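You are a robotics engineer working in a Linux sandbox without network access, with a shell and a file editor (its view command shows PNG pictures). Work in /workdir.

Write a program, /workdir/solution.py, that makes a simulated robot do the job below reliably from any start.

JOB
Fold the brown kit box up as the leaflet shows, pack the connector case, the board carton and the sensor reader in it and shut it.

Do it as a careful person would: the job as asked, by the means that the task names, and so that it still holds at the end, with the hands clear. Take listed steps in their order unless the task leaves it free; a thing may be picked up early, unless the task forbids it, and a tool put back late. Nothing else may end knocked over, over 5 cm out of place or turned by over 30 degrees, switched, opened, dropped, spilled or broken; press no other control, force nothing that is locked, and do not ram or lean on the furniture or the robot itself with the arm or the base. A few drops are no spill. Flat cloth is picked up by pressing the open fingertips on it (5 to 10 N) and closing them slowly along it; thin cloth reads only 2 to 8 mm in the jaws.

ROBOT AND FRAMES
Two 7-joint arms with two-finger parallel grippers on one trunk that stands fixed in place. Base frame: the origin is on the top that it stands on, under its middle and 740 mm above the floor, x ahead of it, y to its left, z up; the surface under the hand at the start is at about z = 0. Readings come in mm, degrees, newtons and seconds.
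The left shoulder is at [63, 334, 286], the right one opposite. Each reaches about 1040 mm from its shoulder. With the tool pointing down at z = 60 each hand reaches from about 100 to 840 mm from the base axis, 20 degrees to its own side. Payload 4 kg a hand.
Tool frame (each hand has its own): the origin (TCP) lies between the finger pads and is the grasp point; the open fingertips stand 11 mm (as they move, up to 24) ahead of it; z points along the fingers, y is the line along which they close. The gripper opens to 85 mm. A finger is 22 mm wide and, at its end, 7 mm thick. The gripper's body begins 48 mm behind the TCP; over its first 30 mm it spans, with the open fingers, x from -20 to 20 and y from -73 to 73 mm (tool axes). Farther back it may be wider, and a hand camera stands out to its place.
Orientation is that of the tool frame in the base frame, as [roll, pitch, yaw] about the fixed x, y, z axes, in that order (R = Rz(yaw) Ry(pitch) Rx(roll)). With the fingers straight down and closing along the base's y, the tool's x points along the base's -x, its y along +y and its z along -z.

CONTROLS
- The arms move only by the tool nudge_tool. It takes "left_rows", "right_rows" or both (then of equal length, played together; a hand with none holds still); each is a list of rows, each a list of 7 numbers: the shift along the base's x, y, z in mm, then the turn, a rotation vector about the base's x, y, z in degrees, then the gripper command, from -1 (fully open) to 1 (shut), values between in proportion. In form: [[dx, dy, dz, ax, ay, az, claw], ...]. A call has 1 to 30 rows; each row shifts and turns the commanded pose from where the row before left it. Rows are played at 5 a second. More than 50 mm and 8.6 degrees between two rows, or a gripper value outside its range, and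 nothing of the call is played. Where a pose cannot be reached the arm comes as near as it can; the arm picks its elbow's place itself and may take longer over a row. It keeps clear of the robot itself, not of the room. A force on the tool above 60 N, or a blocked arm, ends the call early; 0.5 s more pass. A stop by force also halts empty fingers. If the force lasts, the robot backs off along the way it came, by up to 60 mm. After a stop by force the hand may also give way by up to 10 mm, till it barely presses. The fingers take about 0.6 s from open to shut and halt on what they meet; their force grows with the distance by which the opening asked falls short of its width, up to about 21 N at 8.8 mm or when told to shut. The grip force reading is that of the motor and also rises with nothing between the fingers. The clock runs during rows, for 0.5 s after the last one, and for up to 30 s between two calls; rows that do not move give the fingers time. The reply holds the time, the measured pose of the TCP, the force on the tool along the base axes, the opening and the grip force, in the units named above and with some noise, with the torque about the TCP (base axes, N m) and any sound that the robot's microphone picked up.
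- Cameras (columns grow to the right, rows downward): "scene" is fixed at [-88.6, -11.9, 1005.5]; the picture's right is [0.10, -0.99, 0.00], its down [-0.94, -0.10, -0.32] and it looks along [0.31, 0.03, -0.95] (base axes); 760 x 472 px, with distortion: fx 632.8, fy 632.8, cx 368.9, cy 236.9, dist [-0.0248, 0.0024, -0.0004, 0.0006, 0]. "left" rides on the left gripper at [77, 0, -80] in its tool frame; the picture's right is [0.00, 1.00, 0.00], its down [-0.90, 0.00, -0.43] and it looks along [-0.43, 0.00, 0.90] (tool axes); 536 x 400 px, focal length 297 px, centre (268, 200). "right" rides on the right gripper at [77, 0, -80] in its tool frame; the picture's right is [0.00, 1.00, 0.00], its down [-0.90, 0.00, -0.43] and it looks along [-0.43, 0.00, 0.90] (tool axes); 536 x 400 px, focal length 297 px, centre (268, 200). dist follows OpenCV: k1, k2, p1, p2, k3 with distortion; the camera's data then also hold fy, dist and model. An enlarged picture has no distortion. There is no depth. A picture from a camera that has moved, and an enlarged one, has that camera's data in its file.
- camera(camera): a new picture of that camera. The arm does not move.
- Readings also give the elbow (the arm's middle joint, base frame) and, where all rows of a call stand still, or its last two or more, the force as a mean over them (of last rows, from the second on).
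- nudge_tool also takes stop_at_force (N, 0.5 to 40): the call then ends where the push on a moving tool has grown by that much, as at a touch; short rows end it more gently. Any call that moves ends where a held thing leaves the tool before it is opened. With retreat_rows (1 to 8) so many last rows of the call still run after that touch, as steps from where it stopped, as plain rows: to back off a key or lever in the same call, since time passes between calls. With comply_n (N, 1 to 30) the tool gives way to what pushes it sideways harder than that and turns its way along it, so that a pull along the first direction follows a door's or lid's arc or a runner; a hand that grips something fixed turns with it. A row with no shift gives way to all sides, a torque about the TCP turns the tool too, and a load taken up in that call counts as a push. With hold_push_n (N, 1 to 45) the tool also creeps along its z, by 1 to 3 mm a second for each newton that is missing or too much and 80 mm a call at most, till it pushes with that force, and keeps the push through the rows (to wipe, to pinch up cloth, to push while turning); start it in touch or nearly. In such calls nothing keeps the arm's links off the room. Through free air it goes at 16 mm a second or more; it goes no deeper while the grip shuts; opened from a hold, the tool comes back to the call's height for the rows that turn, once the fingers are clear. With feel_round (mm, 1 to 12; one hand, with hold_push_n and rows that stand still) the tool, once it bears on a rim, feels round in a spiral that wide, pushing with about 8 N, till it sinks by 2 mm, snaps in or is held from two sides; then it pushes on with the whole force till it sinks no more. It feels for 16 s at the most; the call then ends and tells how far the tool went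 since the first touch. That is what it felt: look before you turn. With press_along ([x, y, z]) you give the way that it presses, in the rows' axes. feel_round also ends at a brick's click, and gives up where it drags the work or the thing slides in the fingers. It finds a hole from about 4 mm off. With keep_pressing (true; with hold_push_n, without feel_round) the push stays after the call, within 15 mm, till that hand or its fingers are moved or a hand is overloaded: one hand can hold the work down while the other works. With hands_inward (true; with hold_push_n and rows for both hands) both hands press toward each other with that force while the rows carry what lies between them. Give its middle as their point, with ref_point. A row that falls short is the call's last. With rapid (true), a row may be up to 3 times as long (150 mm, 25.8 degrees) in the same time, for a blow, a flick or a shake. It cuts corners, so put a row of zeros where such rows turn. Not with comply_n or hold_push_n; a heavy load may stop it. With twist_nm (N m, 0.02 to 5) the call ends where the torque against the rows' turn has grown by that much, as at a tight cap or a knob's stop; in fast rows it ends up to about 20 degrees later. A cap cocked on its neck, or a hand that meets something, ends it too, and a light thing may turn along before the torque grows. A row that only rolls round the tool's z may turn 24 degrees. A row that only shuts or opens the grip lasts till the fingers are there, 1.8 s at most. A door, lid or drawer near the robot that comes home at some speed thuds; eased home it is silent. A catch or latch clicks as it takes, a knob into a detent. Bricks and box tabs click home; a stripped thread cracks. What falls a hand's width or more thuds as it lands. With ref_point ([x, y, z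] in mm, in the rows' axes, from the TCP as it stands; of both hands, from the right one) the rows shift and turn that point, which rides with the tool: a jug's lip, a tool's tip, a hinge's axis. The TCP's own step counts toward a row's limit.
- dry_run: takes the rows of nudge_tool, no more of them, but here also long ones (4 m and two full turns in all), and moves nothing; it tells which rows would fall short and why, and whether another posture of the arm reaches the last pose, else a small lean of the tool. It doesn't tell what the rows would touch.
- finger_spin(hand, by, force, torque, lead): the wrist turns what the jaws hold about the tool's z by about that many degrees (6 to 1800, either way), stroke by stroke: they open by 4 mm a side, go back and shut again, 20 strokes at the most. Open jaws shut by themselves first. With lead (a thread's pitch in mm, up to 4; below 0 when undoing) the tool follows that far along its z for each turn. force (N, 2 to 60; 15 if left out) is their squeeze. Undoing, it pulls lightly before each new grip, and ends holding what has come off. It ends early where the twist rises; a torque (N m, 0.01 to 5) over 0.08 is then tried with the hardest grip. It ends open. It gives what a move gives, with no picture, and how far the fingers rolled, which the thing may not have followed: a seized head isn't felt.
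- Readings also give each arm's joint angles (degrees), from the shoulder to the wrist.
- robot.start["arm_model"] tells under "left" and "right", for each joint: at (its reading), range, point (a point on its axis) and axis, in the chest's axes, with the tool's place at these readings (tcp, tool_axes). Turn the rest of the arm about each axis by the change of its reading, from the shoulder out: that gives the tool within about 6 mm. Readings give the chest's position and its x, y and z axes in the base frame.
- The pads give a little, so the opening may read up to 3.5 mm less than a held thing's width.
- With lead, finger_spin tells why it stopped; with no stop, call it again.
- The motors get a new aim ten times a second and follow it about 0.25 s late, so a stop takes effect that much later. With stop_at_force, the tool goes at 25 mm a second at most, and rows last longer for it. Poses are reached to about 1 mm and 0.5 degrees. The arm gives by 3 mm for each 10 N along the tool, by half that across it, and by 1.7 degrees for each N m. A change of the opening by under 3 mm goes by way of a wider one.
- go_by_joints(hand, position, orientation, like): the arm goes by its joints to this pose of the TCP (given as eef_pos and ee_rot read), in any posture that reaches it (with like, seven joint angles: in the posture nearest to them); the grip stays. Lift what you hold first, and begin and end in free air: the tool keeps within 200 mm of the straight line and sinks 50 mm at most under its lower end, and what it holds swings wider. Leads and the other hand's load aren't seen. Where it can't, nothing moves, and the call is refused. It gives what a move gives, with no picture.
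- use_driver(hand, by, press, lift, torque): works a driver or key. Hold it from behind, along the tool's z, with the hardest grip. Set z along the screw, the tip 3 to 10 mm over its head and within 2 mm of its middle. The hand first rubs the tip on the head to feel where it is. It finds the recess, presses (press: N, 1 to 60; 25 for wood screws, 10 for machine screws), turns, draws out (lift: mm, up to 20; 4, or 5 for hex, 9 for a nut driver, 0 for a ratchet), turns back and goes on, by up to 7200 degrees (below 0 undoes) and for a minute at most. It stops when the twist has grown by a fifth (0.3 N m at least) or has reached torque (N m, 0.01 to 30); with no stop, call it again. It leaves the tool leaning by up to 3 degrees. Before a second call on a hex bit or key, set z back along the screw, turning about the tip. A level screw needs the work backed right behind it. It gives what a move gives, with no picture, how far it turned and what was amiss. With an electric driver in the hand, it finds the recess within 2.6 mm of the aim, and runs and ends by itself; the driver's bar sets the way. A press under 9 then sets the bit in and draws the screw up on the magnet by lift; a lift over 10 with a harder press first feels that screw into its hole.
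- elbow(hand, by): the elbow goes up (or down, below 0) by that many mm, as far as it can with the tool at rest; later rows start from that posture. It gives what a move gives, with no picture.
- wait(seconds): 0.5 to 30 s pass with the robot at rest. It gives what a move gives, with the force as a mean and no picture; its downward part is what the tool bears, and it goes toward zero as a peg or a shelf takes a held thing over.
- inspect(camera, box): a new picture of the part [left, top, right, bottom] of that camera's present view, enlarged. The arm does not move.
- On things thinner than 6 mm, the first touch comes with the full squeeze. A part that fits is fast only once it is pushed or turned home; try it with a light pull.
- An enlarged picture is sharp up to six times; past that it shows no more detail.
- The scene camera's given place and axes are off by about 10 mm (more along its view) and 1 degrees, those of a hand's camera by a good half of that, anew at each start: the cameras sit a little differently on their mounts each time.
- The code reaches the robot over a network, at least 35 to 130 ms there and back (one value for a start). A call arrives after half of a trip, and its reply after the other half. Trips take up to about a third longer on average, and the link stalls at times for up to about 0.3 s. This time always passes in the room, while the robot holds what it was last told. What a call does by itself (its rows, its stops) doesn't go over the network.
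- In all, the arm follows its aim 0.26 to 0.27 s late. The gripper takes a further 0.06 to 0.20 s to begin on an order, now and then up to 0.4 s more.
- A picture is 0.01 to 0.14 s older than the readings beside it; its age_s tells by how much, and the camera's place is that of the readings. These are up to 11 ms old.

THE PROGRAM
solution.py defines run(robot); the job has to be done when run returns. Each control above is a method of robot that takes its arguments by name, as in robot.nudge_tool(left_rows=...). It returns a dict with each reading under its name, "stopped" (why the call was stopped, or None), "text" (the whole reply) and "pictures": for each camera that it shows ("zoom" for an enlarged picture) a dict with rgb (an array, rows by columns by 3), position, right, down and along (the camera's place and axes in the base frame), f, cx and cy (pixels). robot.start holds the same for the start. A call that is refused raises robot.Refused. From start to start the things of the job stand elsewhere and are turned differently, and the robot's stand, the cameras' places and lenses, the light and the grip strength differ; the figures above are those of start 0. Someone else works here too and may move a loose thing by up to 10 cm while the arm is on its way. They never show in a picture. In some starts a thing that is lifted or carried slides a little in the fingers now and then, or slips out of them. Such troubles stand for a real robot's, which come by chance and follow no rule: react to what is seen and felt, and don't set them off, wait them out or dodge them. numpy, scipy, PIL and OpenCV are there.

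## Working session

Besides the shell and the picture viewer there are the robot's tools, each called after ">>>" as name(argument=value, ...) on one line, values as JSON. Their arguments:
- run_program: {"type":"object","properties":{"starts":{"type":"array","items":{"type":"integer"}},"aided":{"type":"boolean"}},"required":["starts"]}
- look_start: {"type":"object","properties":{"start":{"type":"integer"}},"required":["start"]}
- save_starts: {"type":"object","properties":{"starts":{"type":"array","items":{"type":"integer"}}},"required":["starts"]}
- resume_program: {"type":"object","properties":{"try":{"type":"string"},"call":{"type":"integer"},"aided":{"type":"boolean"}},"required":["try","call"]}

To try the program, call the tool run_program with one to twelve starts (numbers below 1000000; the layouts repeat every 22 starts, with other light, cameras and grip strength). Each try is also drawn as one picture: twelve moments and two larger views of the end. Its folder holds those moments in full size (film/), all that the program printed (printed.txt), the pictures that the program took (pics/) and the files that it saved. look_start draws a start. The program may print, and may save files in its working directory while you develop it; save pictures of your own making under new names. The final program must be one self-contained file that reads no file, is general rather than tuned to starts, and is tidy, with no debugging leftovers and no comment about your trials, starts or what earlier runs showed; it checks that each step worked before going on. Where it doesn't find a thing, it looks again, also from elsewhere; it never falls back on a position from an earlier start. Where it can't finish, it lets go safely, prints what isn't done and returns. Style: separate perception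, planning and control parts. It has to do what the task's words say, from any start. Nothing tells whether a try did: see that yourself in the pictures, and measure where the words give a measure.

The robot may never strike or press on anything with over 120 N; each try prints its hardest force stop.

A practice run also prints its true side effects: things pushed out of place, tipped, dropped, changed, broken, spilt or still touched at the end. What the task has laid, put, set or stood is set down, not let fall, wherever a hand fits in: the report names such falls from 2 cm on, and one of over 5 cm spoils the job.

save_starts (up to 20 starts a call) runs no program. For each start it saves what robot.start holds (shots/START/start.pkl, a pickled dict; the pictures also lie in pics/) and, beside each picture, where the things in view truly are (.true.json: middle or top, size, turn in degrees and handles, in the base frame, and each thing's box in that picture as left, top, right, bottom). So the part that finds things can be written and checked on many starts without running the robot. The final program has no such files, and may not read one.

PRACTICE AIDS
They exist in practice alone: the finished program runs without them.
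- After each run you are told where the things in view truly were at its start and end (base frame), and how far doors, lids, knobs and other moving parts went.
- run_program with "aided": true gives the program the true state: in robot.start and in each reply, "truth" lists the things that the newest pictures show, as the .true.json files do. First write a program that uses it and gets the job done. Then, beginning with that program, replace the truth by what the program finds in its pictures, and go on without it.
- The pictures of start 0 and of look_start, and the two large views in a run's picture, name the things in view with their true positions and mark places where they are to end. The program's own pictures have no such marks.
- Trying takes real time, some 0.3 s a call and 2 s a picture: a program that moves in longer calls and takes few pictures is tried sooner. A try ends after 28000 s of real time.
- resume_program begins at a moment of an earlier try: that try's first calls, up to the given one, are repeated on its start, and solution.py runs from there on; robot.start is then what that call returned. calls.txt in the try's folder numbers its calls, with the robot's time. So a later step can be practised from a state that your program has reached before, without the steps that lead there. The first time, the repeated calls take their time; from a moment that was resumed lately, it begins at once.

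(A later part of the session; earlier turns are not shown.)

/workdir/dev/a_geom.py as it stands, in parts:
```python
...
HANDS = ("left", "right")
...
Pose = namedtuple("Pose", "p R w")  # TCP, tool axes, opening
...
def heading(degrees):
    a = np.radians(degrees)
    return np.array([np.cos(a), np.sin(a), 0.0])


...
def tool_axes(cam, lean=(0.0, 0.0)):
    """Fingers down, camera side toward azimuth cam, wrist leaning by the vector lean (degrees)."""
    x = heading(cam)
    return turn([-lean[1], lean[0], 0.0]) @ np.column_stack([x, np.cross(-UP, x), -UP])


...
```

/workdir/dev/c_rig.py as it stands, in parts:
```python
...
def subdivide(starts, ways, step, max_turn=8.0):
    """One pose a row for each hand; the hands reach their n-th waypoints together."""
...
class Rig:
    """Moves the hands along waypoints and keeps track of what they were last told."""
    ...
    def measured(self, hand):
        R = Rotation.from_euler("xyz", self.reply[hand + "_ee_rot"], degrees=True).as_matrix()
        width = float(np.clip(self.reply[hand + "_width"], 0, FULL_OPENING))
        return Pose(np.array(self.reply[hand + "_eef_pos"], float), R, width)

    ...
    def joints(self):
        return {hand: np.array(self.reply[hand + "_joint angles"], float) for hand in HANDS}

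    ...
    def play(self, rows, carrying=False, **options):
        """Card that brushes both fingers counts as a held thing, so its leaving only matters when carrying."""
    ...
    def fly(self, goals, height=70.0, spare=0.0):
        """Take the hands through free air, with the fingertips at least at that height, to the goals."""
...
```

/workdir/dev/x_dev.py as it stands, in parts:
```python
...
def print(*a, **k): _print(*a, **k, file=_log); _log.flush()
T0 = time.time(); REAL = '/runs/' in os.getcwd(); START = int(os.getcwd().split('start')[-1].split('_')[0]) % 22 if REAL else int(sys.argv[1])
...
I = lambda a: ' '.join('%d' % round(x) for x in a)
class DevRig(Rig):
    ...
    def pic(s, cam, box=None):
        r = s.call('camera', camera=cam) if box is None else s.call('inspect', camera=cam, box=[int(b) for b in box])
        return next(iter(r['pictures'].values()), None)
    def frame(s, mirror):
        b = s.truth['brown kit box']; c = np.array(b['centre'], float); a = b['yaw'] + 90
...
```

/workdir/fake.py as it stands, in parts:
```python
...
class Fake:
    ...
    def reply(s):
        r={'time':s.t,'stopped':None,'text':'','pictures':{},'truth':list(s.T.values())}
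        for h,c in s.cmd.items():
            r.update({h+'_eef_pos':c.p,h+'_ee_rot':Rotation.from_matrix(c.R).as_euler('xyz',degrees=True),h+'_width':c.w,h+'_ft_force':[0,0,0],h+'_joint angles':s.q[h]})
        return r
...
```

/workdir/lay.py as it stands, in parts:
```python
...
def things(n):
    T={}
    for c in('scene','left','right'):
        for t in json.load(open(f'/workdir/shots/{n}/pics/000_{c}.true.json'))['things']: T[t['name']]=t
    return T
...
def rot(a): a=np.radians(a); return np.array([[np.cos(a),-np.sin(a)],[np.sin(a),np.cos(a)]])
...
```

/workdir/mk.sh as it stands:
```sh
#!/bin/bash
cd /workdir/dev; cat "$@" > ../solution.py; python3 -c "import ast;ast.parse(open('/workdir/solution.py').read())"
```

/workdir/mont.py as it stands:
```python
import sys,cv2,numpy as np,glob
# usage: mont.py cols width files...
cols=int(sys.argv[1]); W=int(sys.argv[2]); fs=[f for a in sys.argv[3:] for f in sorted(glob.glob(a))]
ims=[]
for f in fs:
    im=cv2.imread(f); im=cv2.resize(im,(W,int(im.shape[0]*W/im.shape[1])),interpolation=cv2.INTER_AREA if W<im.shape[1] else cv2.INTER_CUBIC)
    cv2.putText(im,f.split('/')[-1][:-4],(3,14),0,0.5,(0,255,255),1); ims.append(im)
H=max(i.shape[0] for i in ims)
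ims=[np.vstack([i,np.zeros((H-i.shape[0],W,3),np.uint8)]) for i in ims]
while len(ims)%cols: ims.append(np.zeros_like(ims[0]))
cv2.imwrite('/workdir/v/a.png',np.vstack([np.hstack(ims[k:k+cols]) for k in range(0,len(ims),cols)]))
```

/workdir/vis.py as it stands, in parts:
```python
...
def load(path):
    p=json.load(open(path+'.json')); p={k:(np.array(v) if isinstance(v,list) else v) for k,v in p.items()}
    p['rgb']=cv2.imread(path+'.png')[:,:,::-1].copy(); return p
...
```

View /workdir/v/a.png

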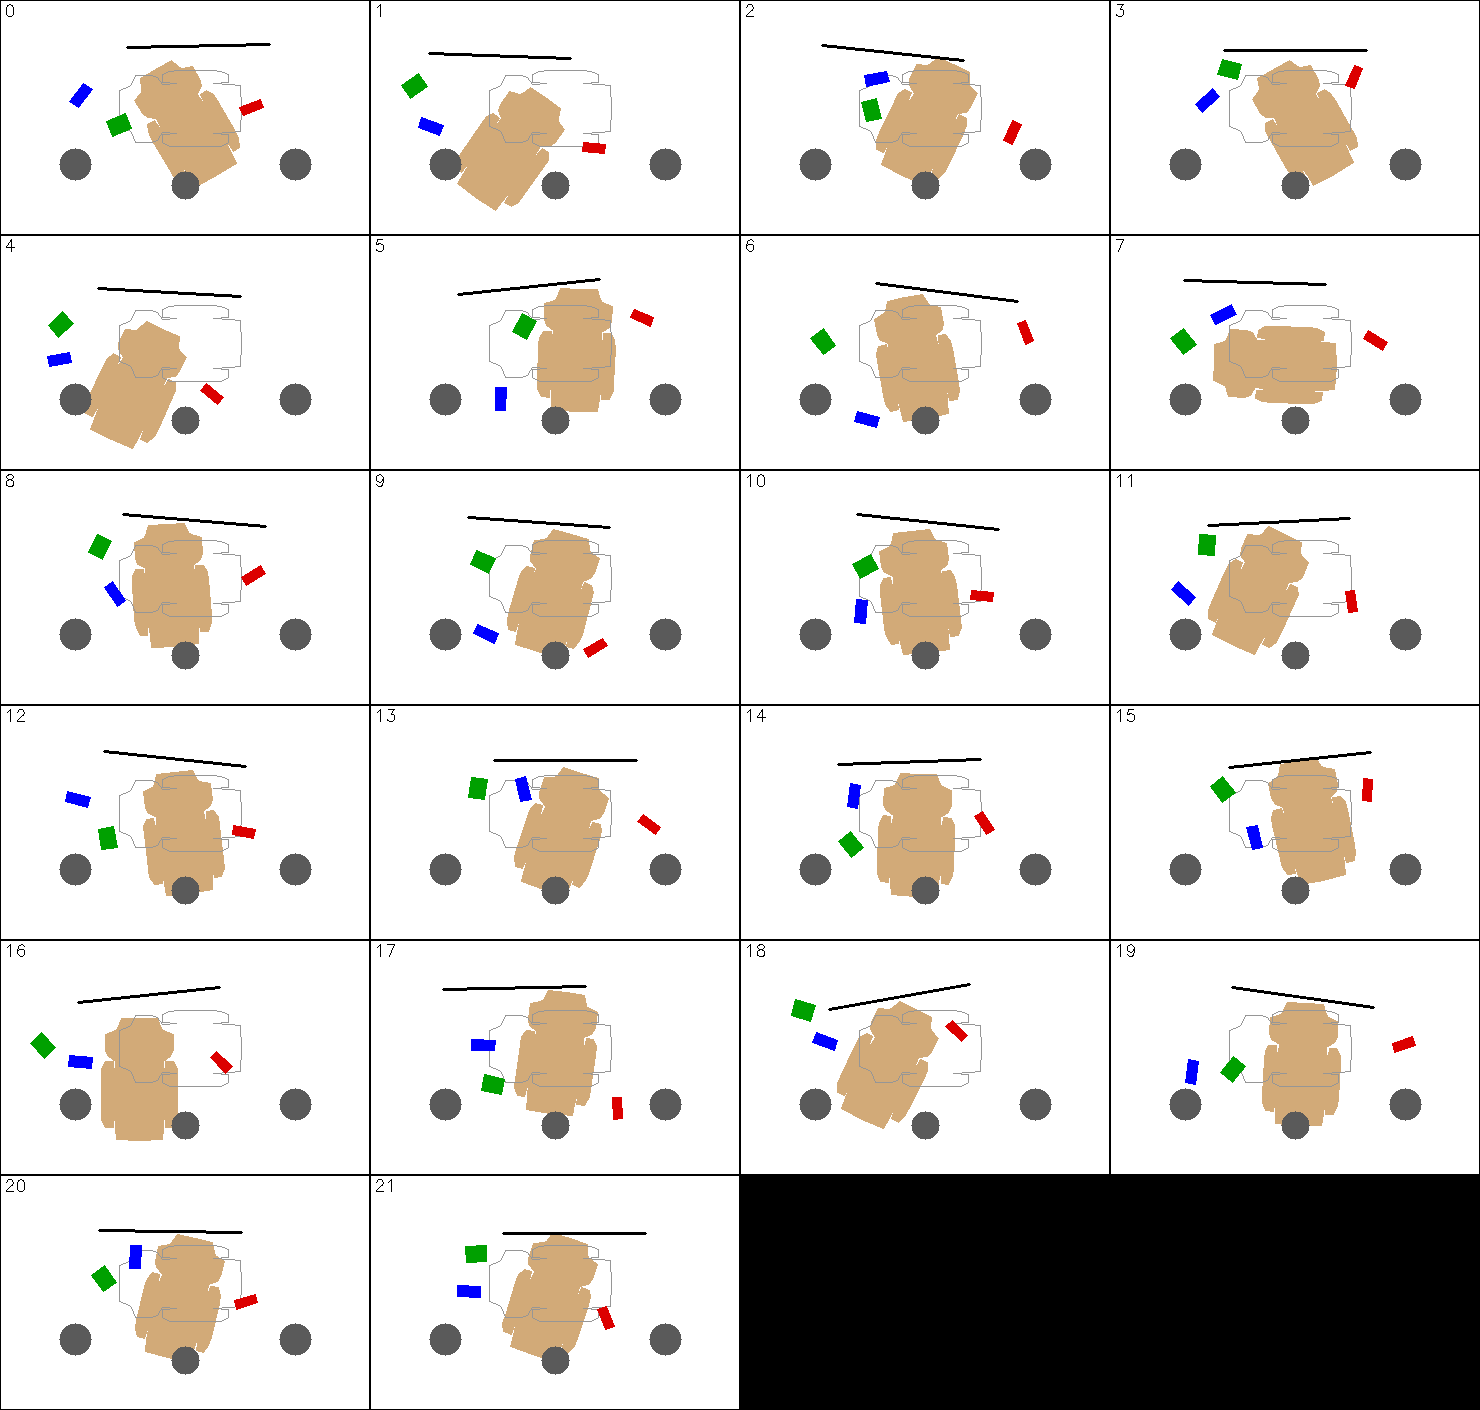

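```bash
cd /workdir && python3 - <<'E'
import pickle,numpy as np
from lay import *
np.set_printoptions(precision=2,suppress=True,linewidth=200)
for n in range(22):
    s=pickle.load(open(f'shots/{n}/start.pkl','rb')); p=s['pictures']['scene']; T=things(n)
    t=T['box leaflet']; aw=rot(t['yaw']+90)[:,0]; f=np.array(t['centre'][:2])-96.5*aw
    fx=[round(f[0]-(y-f[1])*aw[1]/aw[0]) for y in(-130,-50,70,127)]
    print(n,np.round(p['position']),np.array(p['along']),round(p['f']),p['rgb'].shape[:2],round(s['pictures']['left']['f']),s['pictures']['left']['rgb'].shape[:2],'foot',np.round(f),fx,'L',np.round(s['left_eef_pos']),'R',np.round(s['right_eef_pos']))
print({k:v for k,v in p.items() if k!='rgb'}); print({k:v for k,v in s['pictures']['left'].items() if k!='rgb'})
E
python3 mont.py 4 400 $(for i in 0 1 2 3 4 5 7 9 11 13 16 18; do echo shots/$i/pics/000_scene.png; done)
```

```text
0 [ -89.  -12. 1006.] [ 0.31  0.03 -0.95] 633 (472, 760) 297 (400, 536) foot [422. -40.] [423, 422, 420, 419] L [478. 400. 295.] R [374. -37. 317.]
1 [ -73.  128. 1080.] [ 0.19  0.01 -0.98] 569 (472, 760) 297 (400, 536) foot [392. 167.] [381, 384, 388, 390] L [436. 613. 267.] R [374.  34. 248.]
2 [ 19. 240. 924.] [ 0.2  -0.32 -0.93] 516 (472, 760) 297 (400, 536) foot [402.  97.] [378, 387, 399, 405] L [502. 208. 236.] R [ 443. -124.  329.]
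3 [ 31. -86. 964.] [ 0.23  0.19 -0.95] 434 (472, 760) 297 (400, 536) foot [408.   0.] [408, 408, 408, 408] L [482. 250. 321.] R [ 351. -134.  342.]
4 [ -78.   49. 1054.] [ 0.31  0.16 -0.94] 457 (472, 760) 297 (400, 536) foot [387.  47.] [377, 382, 388, 391] L [420. 624. 285.] R [373.  51. 243.]
5 [-87. -10. 966.] [ 0.34 -0.01 -0.94] 633 (472, 760) 297 (400, 536) foot [403.  80.] [425, 417, 404, 398] L [454.  71. 233.] R [ 328. -184.  298.]
6 [ -88.    5. 1113.] [ 0.23  0.01 -0.97] 444 (472, 760) 297 (400, 536) foot [387. -66.] [379, 389, 404, 411] L [458. 428. 258.] R [455. -63. 288.]
7 [ -74.  110. 1017.] [ 0.24 -0.09 -0.97] 592 (472, 760) 297 (400, 536) foot [418. 122.] [409, 412, 416, 418] L [534. 380. 262.] R [376.  -5. 294.]
8 [-144.  146. 1005.] [ 0.4  -0.04 -0.92] 574 (472, 760) 297 (400, 536) foot [408. -28.] [399, 406, 416, 421] L [501. 461. 277.] R [450. -92. 314.]
9 [-119.  301. 1048.] [ 0.27 -0.16 -0.95] 526 (472, 760) 297 (400, 536) foot [402.  49.] [389, 395, 403, 407] L [524. 453. 252.] R [376.   6. 245.]
10 [ -12.   17. 1005.] [ 0.21  0.04 -0.98] 543 (472, 760) 297 (400, 536) foot [404.  -7.] [391, 400, 412, 418] L [509. 338. 247.] R [458. -46. 269.]
11 [-336. -484.  484.] [ 0.58  0.69 -0.43] 633 (472, 760) 297 (400, 536) foot [404.  49.] [413, 409, 403, 400] L [522. 542. 233.] R [375.  34. 280.]
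12 [ -66.  -80. 1037.] [ 0.33  0.17 -0.93] 420 (472, 760) 297 (400, 536) foot [397.  31.] [380, 389, 401, 407] L [511. 552. 239.] R [376. -11. 267.]
13 [-133.  -53. 1307.] [ 0.28  0.03 -0.96] 633 (472, 760) 297 (400, 536) foot [394. -30.] [394, 394, 394, 394] L [419. 189. 271.] R [ 349. -140.  313.]
14 [ -6.  -1. 993.] [ 0.24  0.09 -0.97] 451 (472, 760) 297 (400, 536) foot [389.  48.] [395, 392, 388, 386] L [422. 343. 320.] R [459. -32. 255.]
15 [-56. 180. 901.] [ 0.28 -0.24 -0.93] 544 (472, 760) 297 (400, 536) foot [396. -14.] [408, 400, 387, 381] L [434. 153. 335.] R [ 337. -168.  292.]
16 [-147.   59. 1010.] [ 0.36  0.12 -0.93] 486 (472, 760) 297 (400, 536) foot [394. 111.] [419, 411, 398, 392] L [445. 554. 242.] R [374.  41. 323.]
17 [   4. -188.  993.] [ 0.16  0.27 -0.95] 380 (472, 760) 297 (400, 536) foot [416. 124.] [420, 419, 416, 415] L [432. 330. 321.] R [458. -46. 239.]
18 [ -50.   33. 1003.] [ 0.26  0.07 -0.96] 558 (472, 760) 297 (400, 536) foot [388.  77.] [425, 410, 389, 379] L [436. 451. 335.] R [376.   4. 270.]
19 [ -24.   73. 1052.] [ 0.19 -0.08 -0.98] 443 (472, 760) 297 (400, 536) foot [386. -24.] [371, 383, 400, 408] L [542. 272. 240.] R [ 444. -118.  272.]
20 [-14.  21. 986.] [ 0.25  0.02 -0.97] 479 (472, 760) 297 (400, 536) foot [391.  45.] [387, 389, 391, 392] L [448. 307. 297.] R [456. -55. 260.]
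21 [ -33. -164.  994.] [ 0.27  0.26 -0.93] 384 (472, 760) 297 (400, 536) foot [384. -58.] [384, 384, 384, 384] L [475. 459. 277.] R [458. -40. 256.]
{'position': array([ -32.9, -164.3,  993.6]), 'right': array([ 0.7 , -0.71,  0.  ]), 'down': array([-0.66, -0.65, -0.38]), 'along': array([ 0.27,  0.26, -0.93]), 'f': 384.4, 'cx': 368.9, 'cy': 236.9, 'fy': 384.4, 'dist': array([-0.02,  0.  , -0.  ,  0.  ,  0.  ]), 'model': 'radial', 'age_s': 0.063}
{'position': array([398.1, 458.9, 356.8]), 'right': array([0., 1., 0.]), 'down': array([ 0.9 , -0.  ,  0.43]), 'along': array([ 0.43,  0.  , -0.9 ]), 'f': 297.0, 'cx': 268.0, 'cy': 200.0, 'age_s': 0.038}
```

View /workdir/v/a.png

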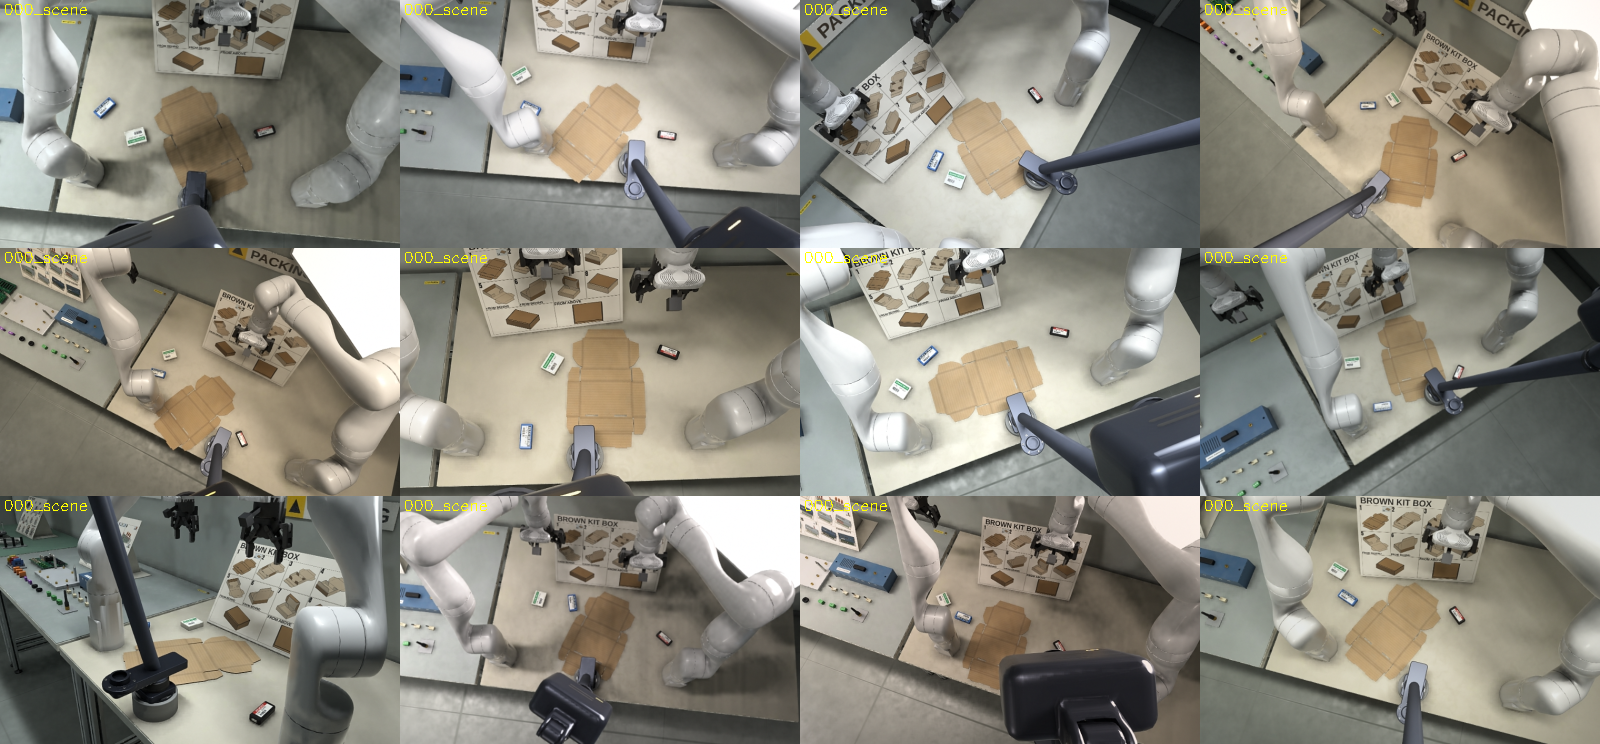

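```bash
cd /workdir && python3 - <<'E'
s=open('dev/x_dev.py').read()
s=s.replace("""        return next(iter(r['pictures'].values()), None)
""","""        p = next(iter(r['pictures'].values()), None)
        if REAL: pickle.dump(dict(pic=p, cam=cam, tag=s.tag, n=s.n, q=s.joints(), pose={h: tuple(s.measured(h)) for h in HANDS}, truth=r.get('truth')), open('shot%03d.pkl' % s.n, 'wb'))
        return p
""")
open('dev/x_dev.py','w').write(s)
E
cat > dev/e10.py <<'E'

def run(robot):
    g = DevRig(robot); g.room.leaflet = (np.array([372., 0, 0]), heading(0))
    try:
        for cams, lean in (((180, 180), 8), ((-90, 90), 0), ((0, 0), 0)):
            g.fly({h: Pose(np.array([250., y, 290]), tool_axes(c, (lean, 0)), 85.) for h, y, c in zip(HANDS, (170, -110), cams)}, 260)
            g.pic('left'); g.pic('right'); print(g.n, g.reply['time'], {h: I(q) for h, q in g.joints().items()})
    except Fault as e:
        import traceback; print('FAULT', e, [(f.name, f.lineno) for f in traceback.extract_tb(e.__traceback__)][1:4], {h: I(g.aim[h].p) for h in HANDS})
    print('real', time.time() - T0, T0)
E
./mk.sh a_geom.py b_arm.py c_rig.py x_dev.py e10.py; for i in 0 1 2 5 13 15; do python3 fake.py $i; done
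```

```text
  swing  l 250 170 290 | 35 -2 0 112 -5 76 147 | dq 0 dt 3.0
  swing  r 250 -110 290 | 43 4 0 107 -6 76 139 | dq 0 dt 3.0
5 6.85 {'left': '35 -2 0 112 -5 76 147', 'right': '43 4 0 107 -6 76 139'}
8 10.3 {'left': '31 -6 -8 116 -1 71 52', 'right': '47 -1 -2 111 0 70 41'}
  swing  l 250 170 290 | 40 -7 0 116 0 71 -40 | dq 0 dt 3.0
  swing  r 250 -110 290 | 49 -1 0 111 0 70 -49 | dq 0 dt 3.0
13 17.150000000000002 {'left': '40 -7 0 116 0 71 -40', 'right': '49 -1 0 111 0 70 -49'}
real 0.4651341438293457 1797882623.727192
sim time 17
  swing  l 250 170 290 | 34 -2 0 112 -5 76 147 | dq 0 dt 3.0
  swing  r 250 -110 290 | 43 4 0 107 -6 76 139 | dq 0 dt 3.0
6 7.699999999999999 {'left': '34 -2 0 112 -5 76 147', 'right': '43 4 0 107 -6 76 139'}
9 11.149999999999999 {'left': '31 -6 -8 116 -1 71 52', 'right': '47 -1 -2 111 0 70 41'}
  swing  l 250 170 290 | 40 -7 0 116 0 71 -40 | dq 0 dt 3.0
  swing  r 250 -110 290 | 49 -1 0 111 0 70 -49 | dq 0 dt 3.0
14 18.0 {'left': '40 -7 0 116 0 71 -40', 'right': '49 -1 0 111 0 70 -49'}
real 0.4656374454498291 1797882625.1148245
sim time 18
  ! #1 clear -72 slack 30 | l -16 30 -50 82 23 78 145 | r 3 21 -37 81 13 82 140 right-leaf/lamp row0
FAULT no free way for the hands [('fly', 450), ('route', 302)] {'left': '502 208 284', 'right': '443 -124 329'}
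real 0.9306294918060303 1797882626.470668
sim time 1
  ! #1 clear -22 slack 24 | l 18 26 -24 80 10 76 138 | r 18 1 -10 107 0 72 151 right-leaf/lamp row0
FAULT no free way for the hands [('fly', 450), ('route', 302)] {'left': '454 71 284', 'right': '328 -184 298'}
real 0.8634862899780273 1797882628.2308264
sim time 1
  ! #1 clear -10 slack 27 | l -9 16 -39 96 11 72 148 | r 2 8 -35 98 5 75 142 right-leaf/lamp row0
  swing  l 250 170 290 | 35 -2 0 112 -5 76 147 | dq 0 dt 3.0
  swing  r 200 -60 310 | 63 0 0 106 0 74 118 | dq 0 dt 3.0
  swing  r 250 -110 290 | 43 3 0 107 -6 76 139 | dq 0 dt 3.0
7 10.7 {'left': '35 -2 0 112 -5 76 147', 'right': '43 3 0 107 -6 76 139'}
10 14.149999999999999 {'left': '31 -6 -8 116 -1 71 52', 'right': '47 -1 -2 111 0 70 41'}
  swing  l 250 170 290 | 40 -7 0 116 0 71 -40 | dq 0 dt 3.0
  swing  r 250 -110 290 | 49 -1 0 111 0 70 -49 | dq 0 dt 3.0
15 21.0 {'left': '40 -7 0 116 0 71 -40', 'right': '49 -1 0 111 0 70 -49'}
real 1.6037542819976807 1797882630.0005047
sim time 21
FAULT no free way for the hands [('fly', 450), ('route', 302)] {'left': '434 153 335', 'right': '337 -168 292'}
real 1.0424940586090088 1797882632.5279078
sim time 0
```

```bash
cd /workdir && cat > dev/e10.py <<'E'

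def run(robot):
    g = DevRig(robot); g.room.leaflet = (np.array([372., 0, 0]), heading(0))
    try:
        Rig.play(g, subdivide(g.aim, {h: [Pose(np.array([250., y, 290]), tool_axes(180, (8, 0)), 85.)] for h, y in zip(HANDS, (170, -110))}, 39.0))
        print({h: I(q) for h, q in g.joints().items()})
        for cams, lean in (((180, 180), 8), ((-90, 90), 0), ((0, 0), 0)):
            g.fly({h: Pose(np.array([250., y, 290]), tool_axes(c, (lean, 0)), 85.) for h, y, c in zip(HANDS, (170, -110), cams)}, 260)
            g.pic('left'); g.pic('right'); print(g.n, g.reply['time'], {h: I(q) for h, q in g.joints().items()})
    except Fault as e:
        import traceback; print('FAULT', e, [(f.name, f.lineno) for f in traceback.extract_tb(e.__traceback__)][1:4], {h: I(g.aim[h].p) for h in HANDS})
    print('real', time.time() - T0, T0)
E
./mk.sh a_geom.py b_arm.py c_rig.py x_dev.py e10.py; for i in $(seq 0 21); do python3 fake.py $i | grep -v "swing\|real" | cut -c1-100 | sed -n '1p;/FAULT/p;/!/p'; done
```

```text
{'left': '114 29 115 114 -26 89 -172', 'right': '36 4 -8 107 -5 75 138'}
{'left': '17 -1 -17 112 -5 76 -212', 'right': '42 3 -1 107 -6 76 139'}
{'left': '-30 0 -63 111 -5 76 149', 'right': '3 6 -44 106 -2 75 134'}
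{'left': '-39 0 -71 111 -5 76 149', 'right': '12 5 -34 106 -3 75 135'}
{'left': '17 -1 -17 112 -5 76 -212', 'right': '43 3 0 107 -6 76 139'}
{'left': '7 -1 -27 111 -5 76 148', 'right': '27 4 -18 106 -4 75 137'}
{'left': '50 -2 15 113 -4 76 -213', 'right': '23 4 -21 106 -4 75 137'}
{'left': '59 -2 24 113 -4 76 -214', 'right': '43 3 0 107 -6 76 139'}
{'left': '121 22 113 114 -21 84 -181', 'right': '20 5 -25 106 -4 75 136'}
{'left': '89 -5 51 113 -1 76 -217', 'right': '42 4 -1 107 -6 76 138'}
{'left': '108 -9 67 113 3 76 -223', 'right': '28 4 -16 106 -5 75 137'}
{'left': '51 -2 16 113 -4 76 -214', 'right': '43 3 0 107 -6 76 139'}
{'left': '44 -2 9 112 -4 76 -213', 'right': '41 4 -3 107 -5 76 138'}
{'left': '-11 -1 -44 111 -5 76 149', 'right': '7 6 -39 106 -2 75 134'}
{'left': '-46 17 -96 110 11 77 126', 'right': '28 4 -16 106 -5 75 137'}
{'left': '-6 -1 -39 111 -5 76 148', 'right': '6 6 -41 106 -2 75 134'}
{'left': '34 -2 0 112 -5 76 -213', 'right': '47 3 4 107 -6 76 139'}
{'left': '-43 23 -100 111 16 78 117', 'right': '21 5 -24 106 -4 75 136'}
{'left': '84 -4 48 113 -2 76 -216', 'right': '40 4 -3 107 -5 75 138'}
{'left': '-47 16 -96 111 10 77 126', 'right': '5 6 -41 106 -2 75 134'}
{'left': '-49 13 -95 111 8 76 131', 'right': '17 5 -28 106 -4 75 136'}
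{'left': '73 -3 38 113 -3 76 -215', 'right': '27 4 -18 106 -4 75 137'}
```

```bash
cd /workdir && python3 - <<'E'
s=open('dev/e10.py').read()
s=s.replace("""{h: [Pose(np.array([250., y, 290]), tool_axes(180, (8, 0)), 85.)] for h, y in zip(HANDS, (170, -110))}""",
"""{h: [g.aim[h]._replace(p=np.array([min(g.aim[h].p[0], x), g.aim[h].p[1], max(g.aim[h].p[2], 290)]))] for h, x in zip(HANDS, (400, 290))}""")
open('dev/e10.py','w').write(s)
E
./mk.sh a_geom.py b_arm.py c_rig.py x_dev.py e10.py; for i in $(seq 0 21); do python3 fake.py $i | grep -v "swing\|real" | cut -c1-100 | sed -n '1p;/FAULT/p;/!/p;$p' | tr '\n' ' '; echo; done; python3 -c "
import pickle;print(pickle.load(open('shots/0/start.pkl','rb'))['arm_model']['left']['range'])"
```

```text
{'left': '54 19 87 103 -20 76 -142', 'right': '44 10 -10 94 2 76 126'} sim time 18 
{'left': '-29 19 16 87 -5 75 -135', 'right': '56 18 -2 88 1 74 122'} sim time 18 
{'left': '-25 16 -56 99 14 73 145', 'right': '0 2 -42 101 1 77 137'} sim time 19 
{'left': '-39 14 -64 96 13 78 152', 'right': '8 0 -31 100 0 80 140'} sim time 18 
{'left': '-29 20 18 85 -6 75 -133', 'right': '58 20 -1 86 0 75 121'} sim time 18 
{'left': '19 19 -26 88 9 74 135', 'right': '19 -3 -12 112 -1 72 149'} sim time 18 
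{'left': '16 8 37 102 -5 71 -157', 'right': '31 9 -21 101 3 71 127'} sim time 19 
{'left': '27 7 41 104 -5 71 -165', 'right': '53 13 -2 93 0 73 125'} sim time 19 
{'left': '37 19 77 101 -19 75 -135', 'right': '23 5 -25 101 2 75 132'} sim time 19 
{'left': '32 14 65 102 -13 73 -144', 'right': '53 15 -2 93 1 73 124'} sim time 19 
{'left': '63 13 78 105 -13 73 -161', 'right': '37 10 -16 99 3 71 126'} sim time 19 
{'left': '-2 16 40 95 -10 74 -137', 'right': '56 18 -2 88 1 74 122'} sim time 19 
{'left': '-7 16 34 94 -9 74 -137', 'right': '51 13 -4 95 1 72 125'} sim time 19 
{'left': '-10 13 -40 98 9 72 148', 'right': '3 0 -37 105 0 75 141'} sim time 18 
{'left': '-64 30 -94 98 30 85 147', 'right': '39 11 -16 97 3 72 124'} sim time 19 
{'left': '-2 13 -37 89 8 80 144', 'right': '-2 -1 -36 110 -1 71 147'} sim time 18 
{'left': '-11 15 29 93 -8 73 -138', 'right': '59 17 2 82 -1 80 123'} sim time 18 
{'left': '-60 35 -99 98 35 89 138', 'right': '31 11 -24 99 5 71 124'} sim time 19 
{'left': '38 12 71 95 -12 81 -145', 'right': '51 15 -5 93 1 73 123'} sim time 18 
{'left': '-49 26 -83 101 26 77 140', 'right': '5 4 -40 107 3 70 134'} sim time 19 
{'left': '-57 25 -85 101 26 78 147', 'right': '27 10 -27 100 5 71 125'} sim time 19 
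{'left': '27 13 59 101 -11 72 -145', 'right': '37 11 -18 98 3 71 125'} sim time 19 
[[-175.0, 175.0], [-126.0, 126.0], [-175.0, 175.0], [2.0, 145.0], [-175.0, 175.0], [-117.0, 117.0], [-175.0, 175.0]]
```

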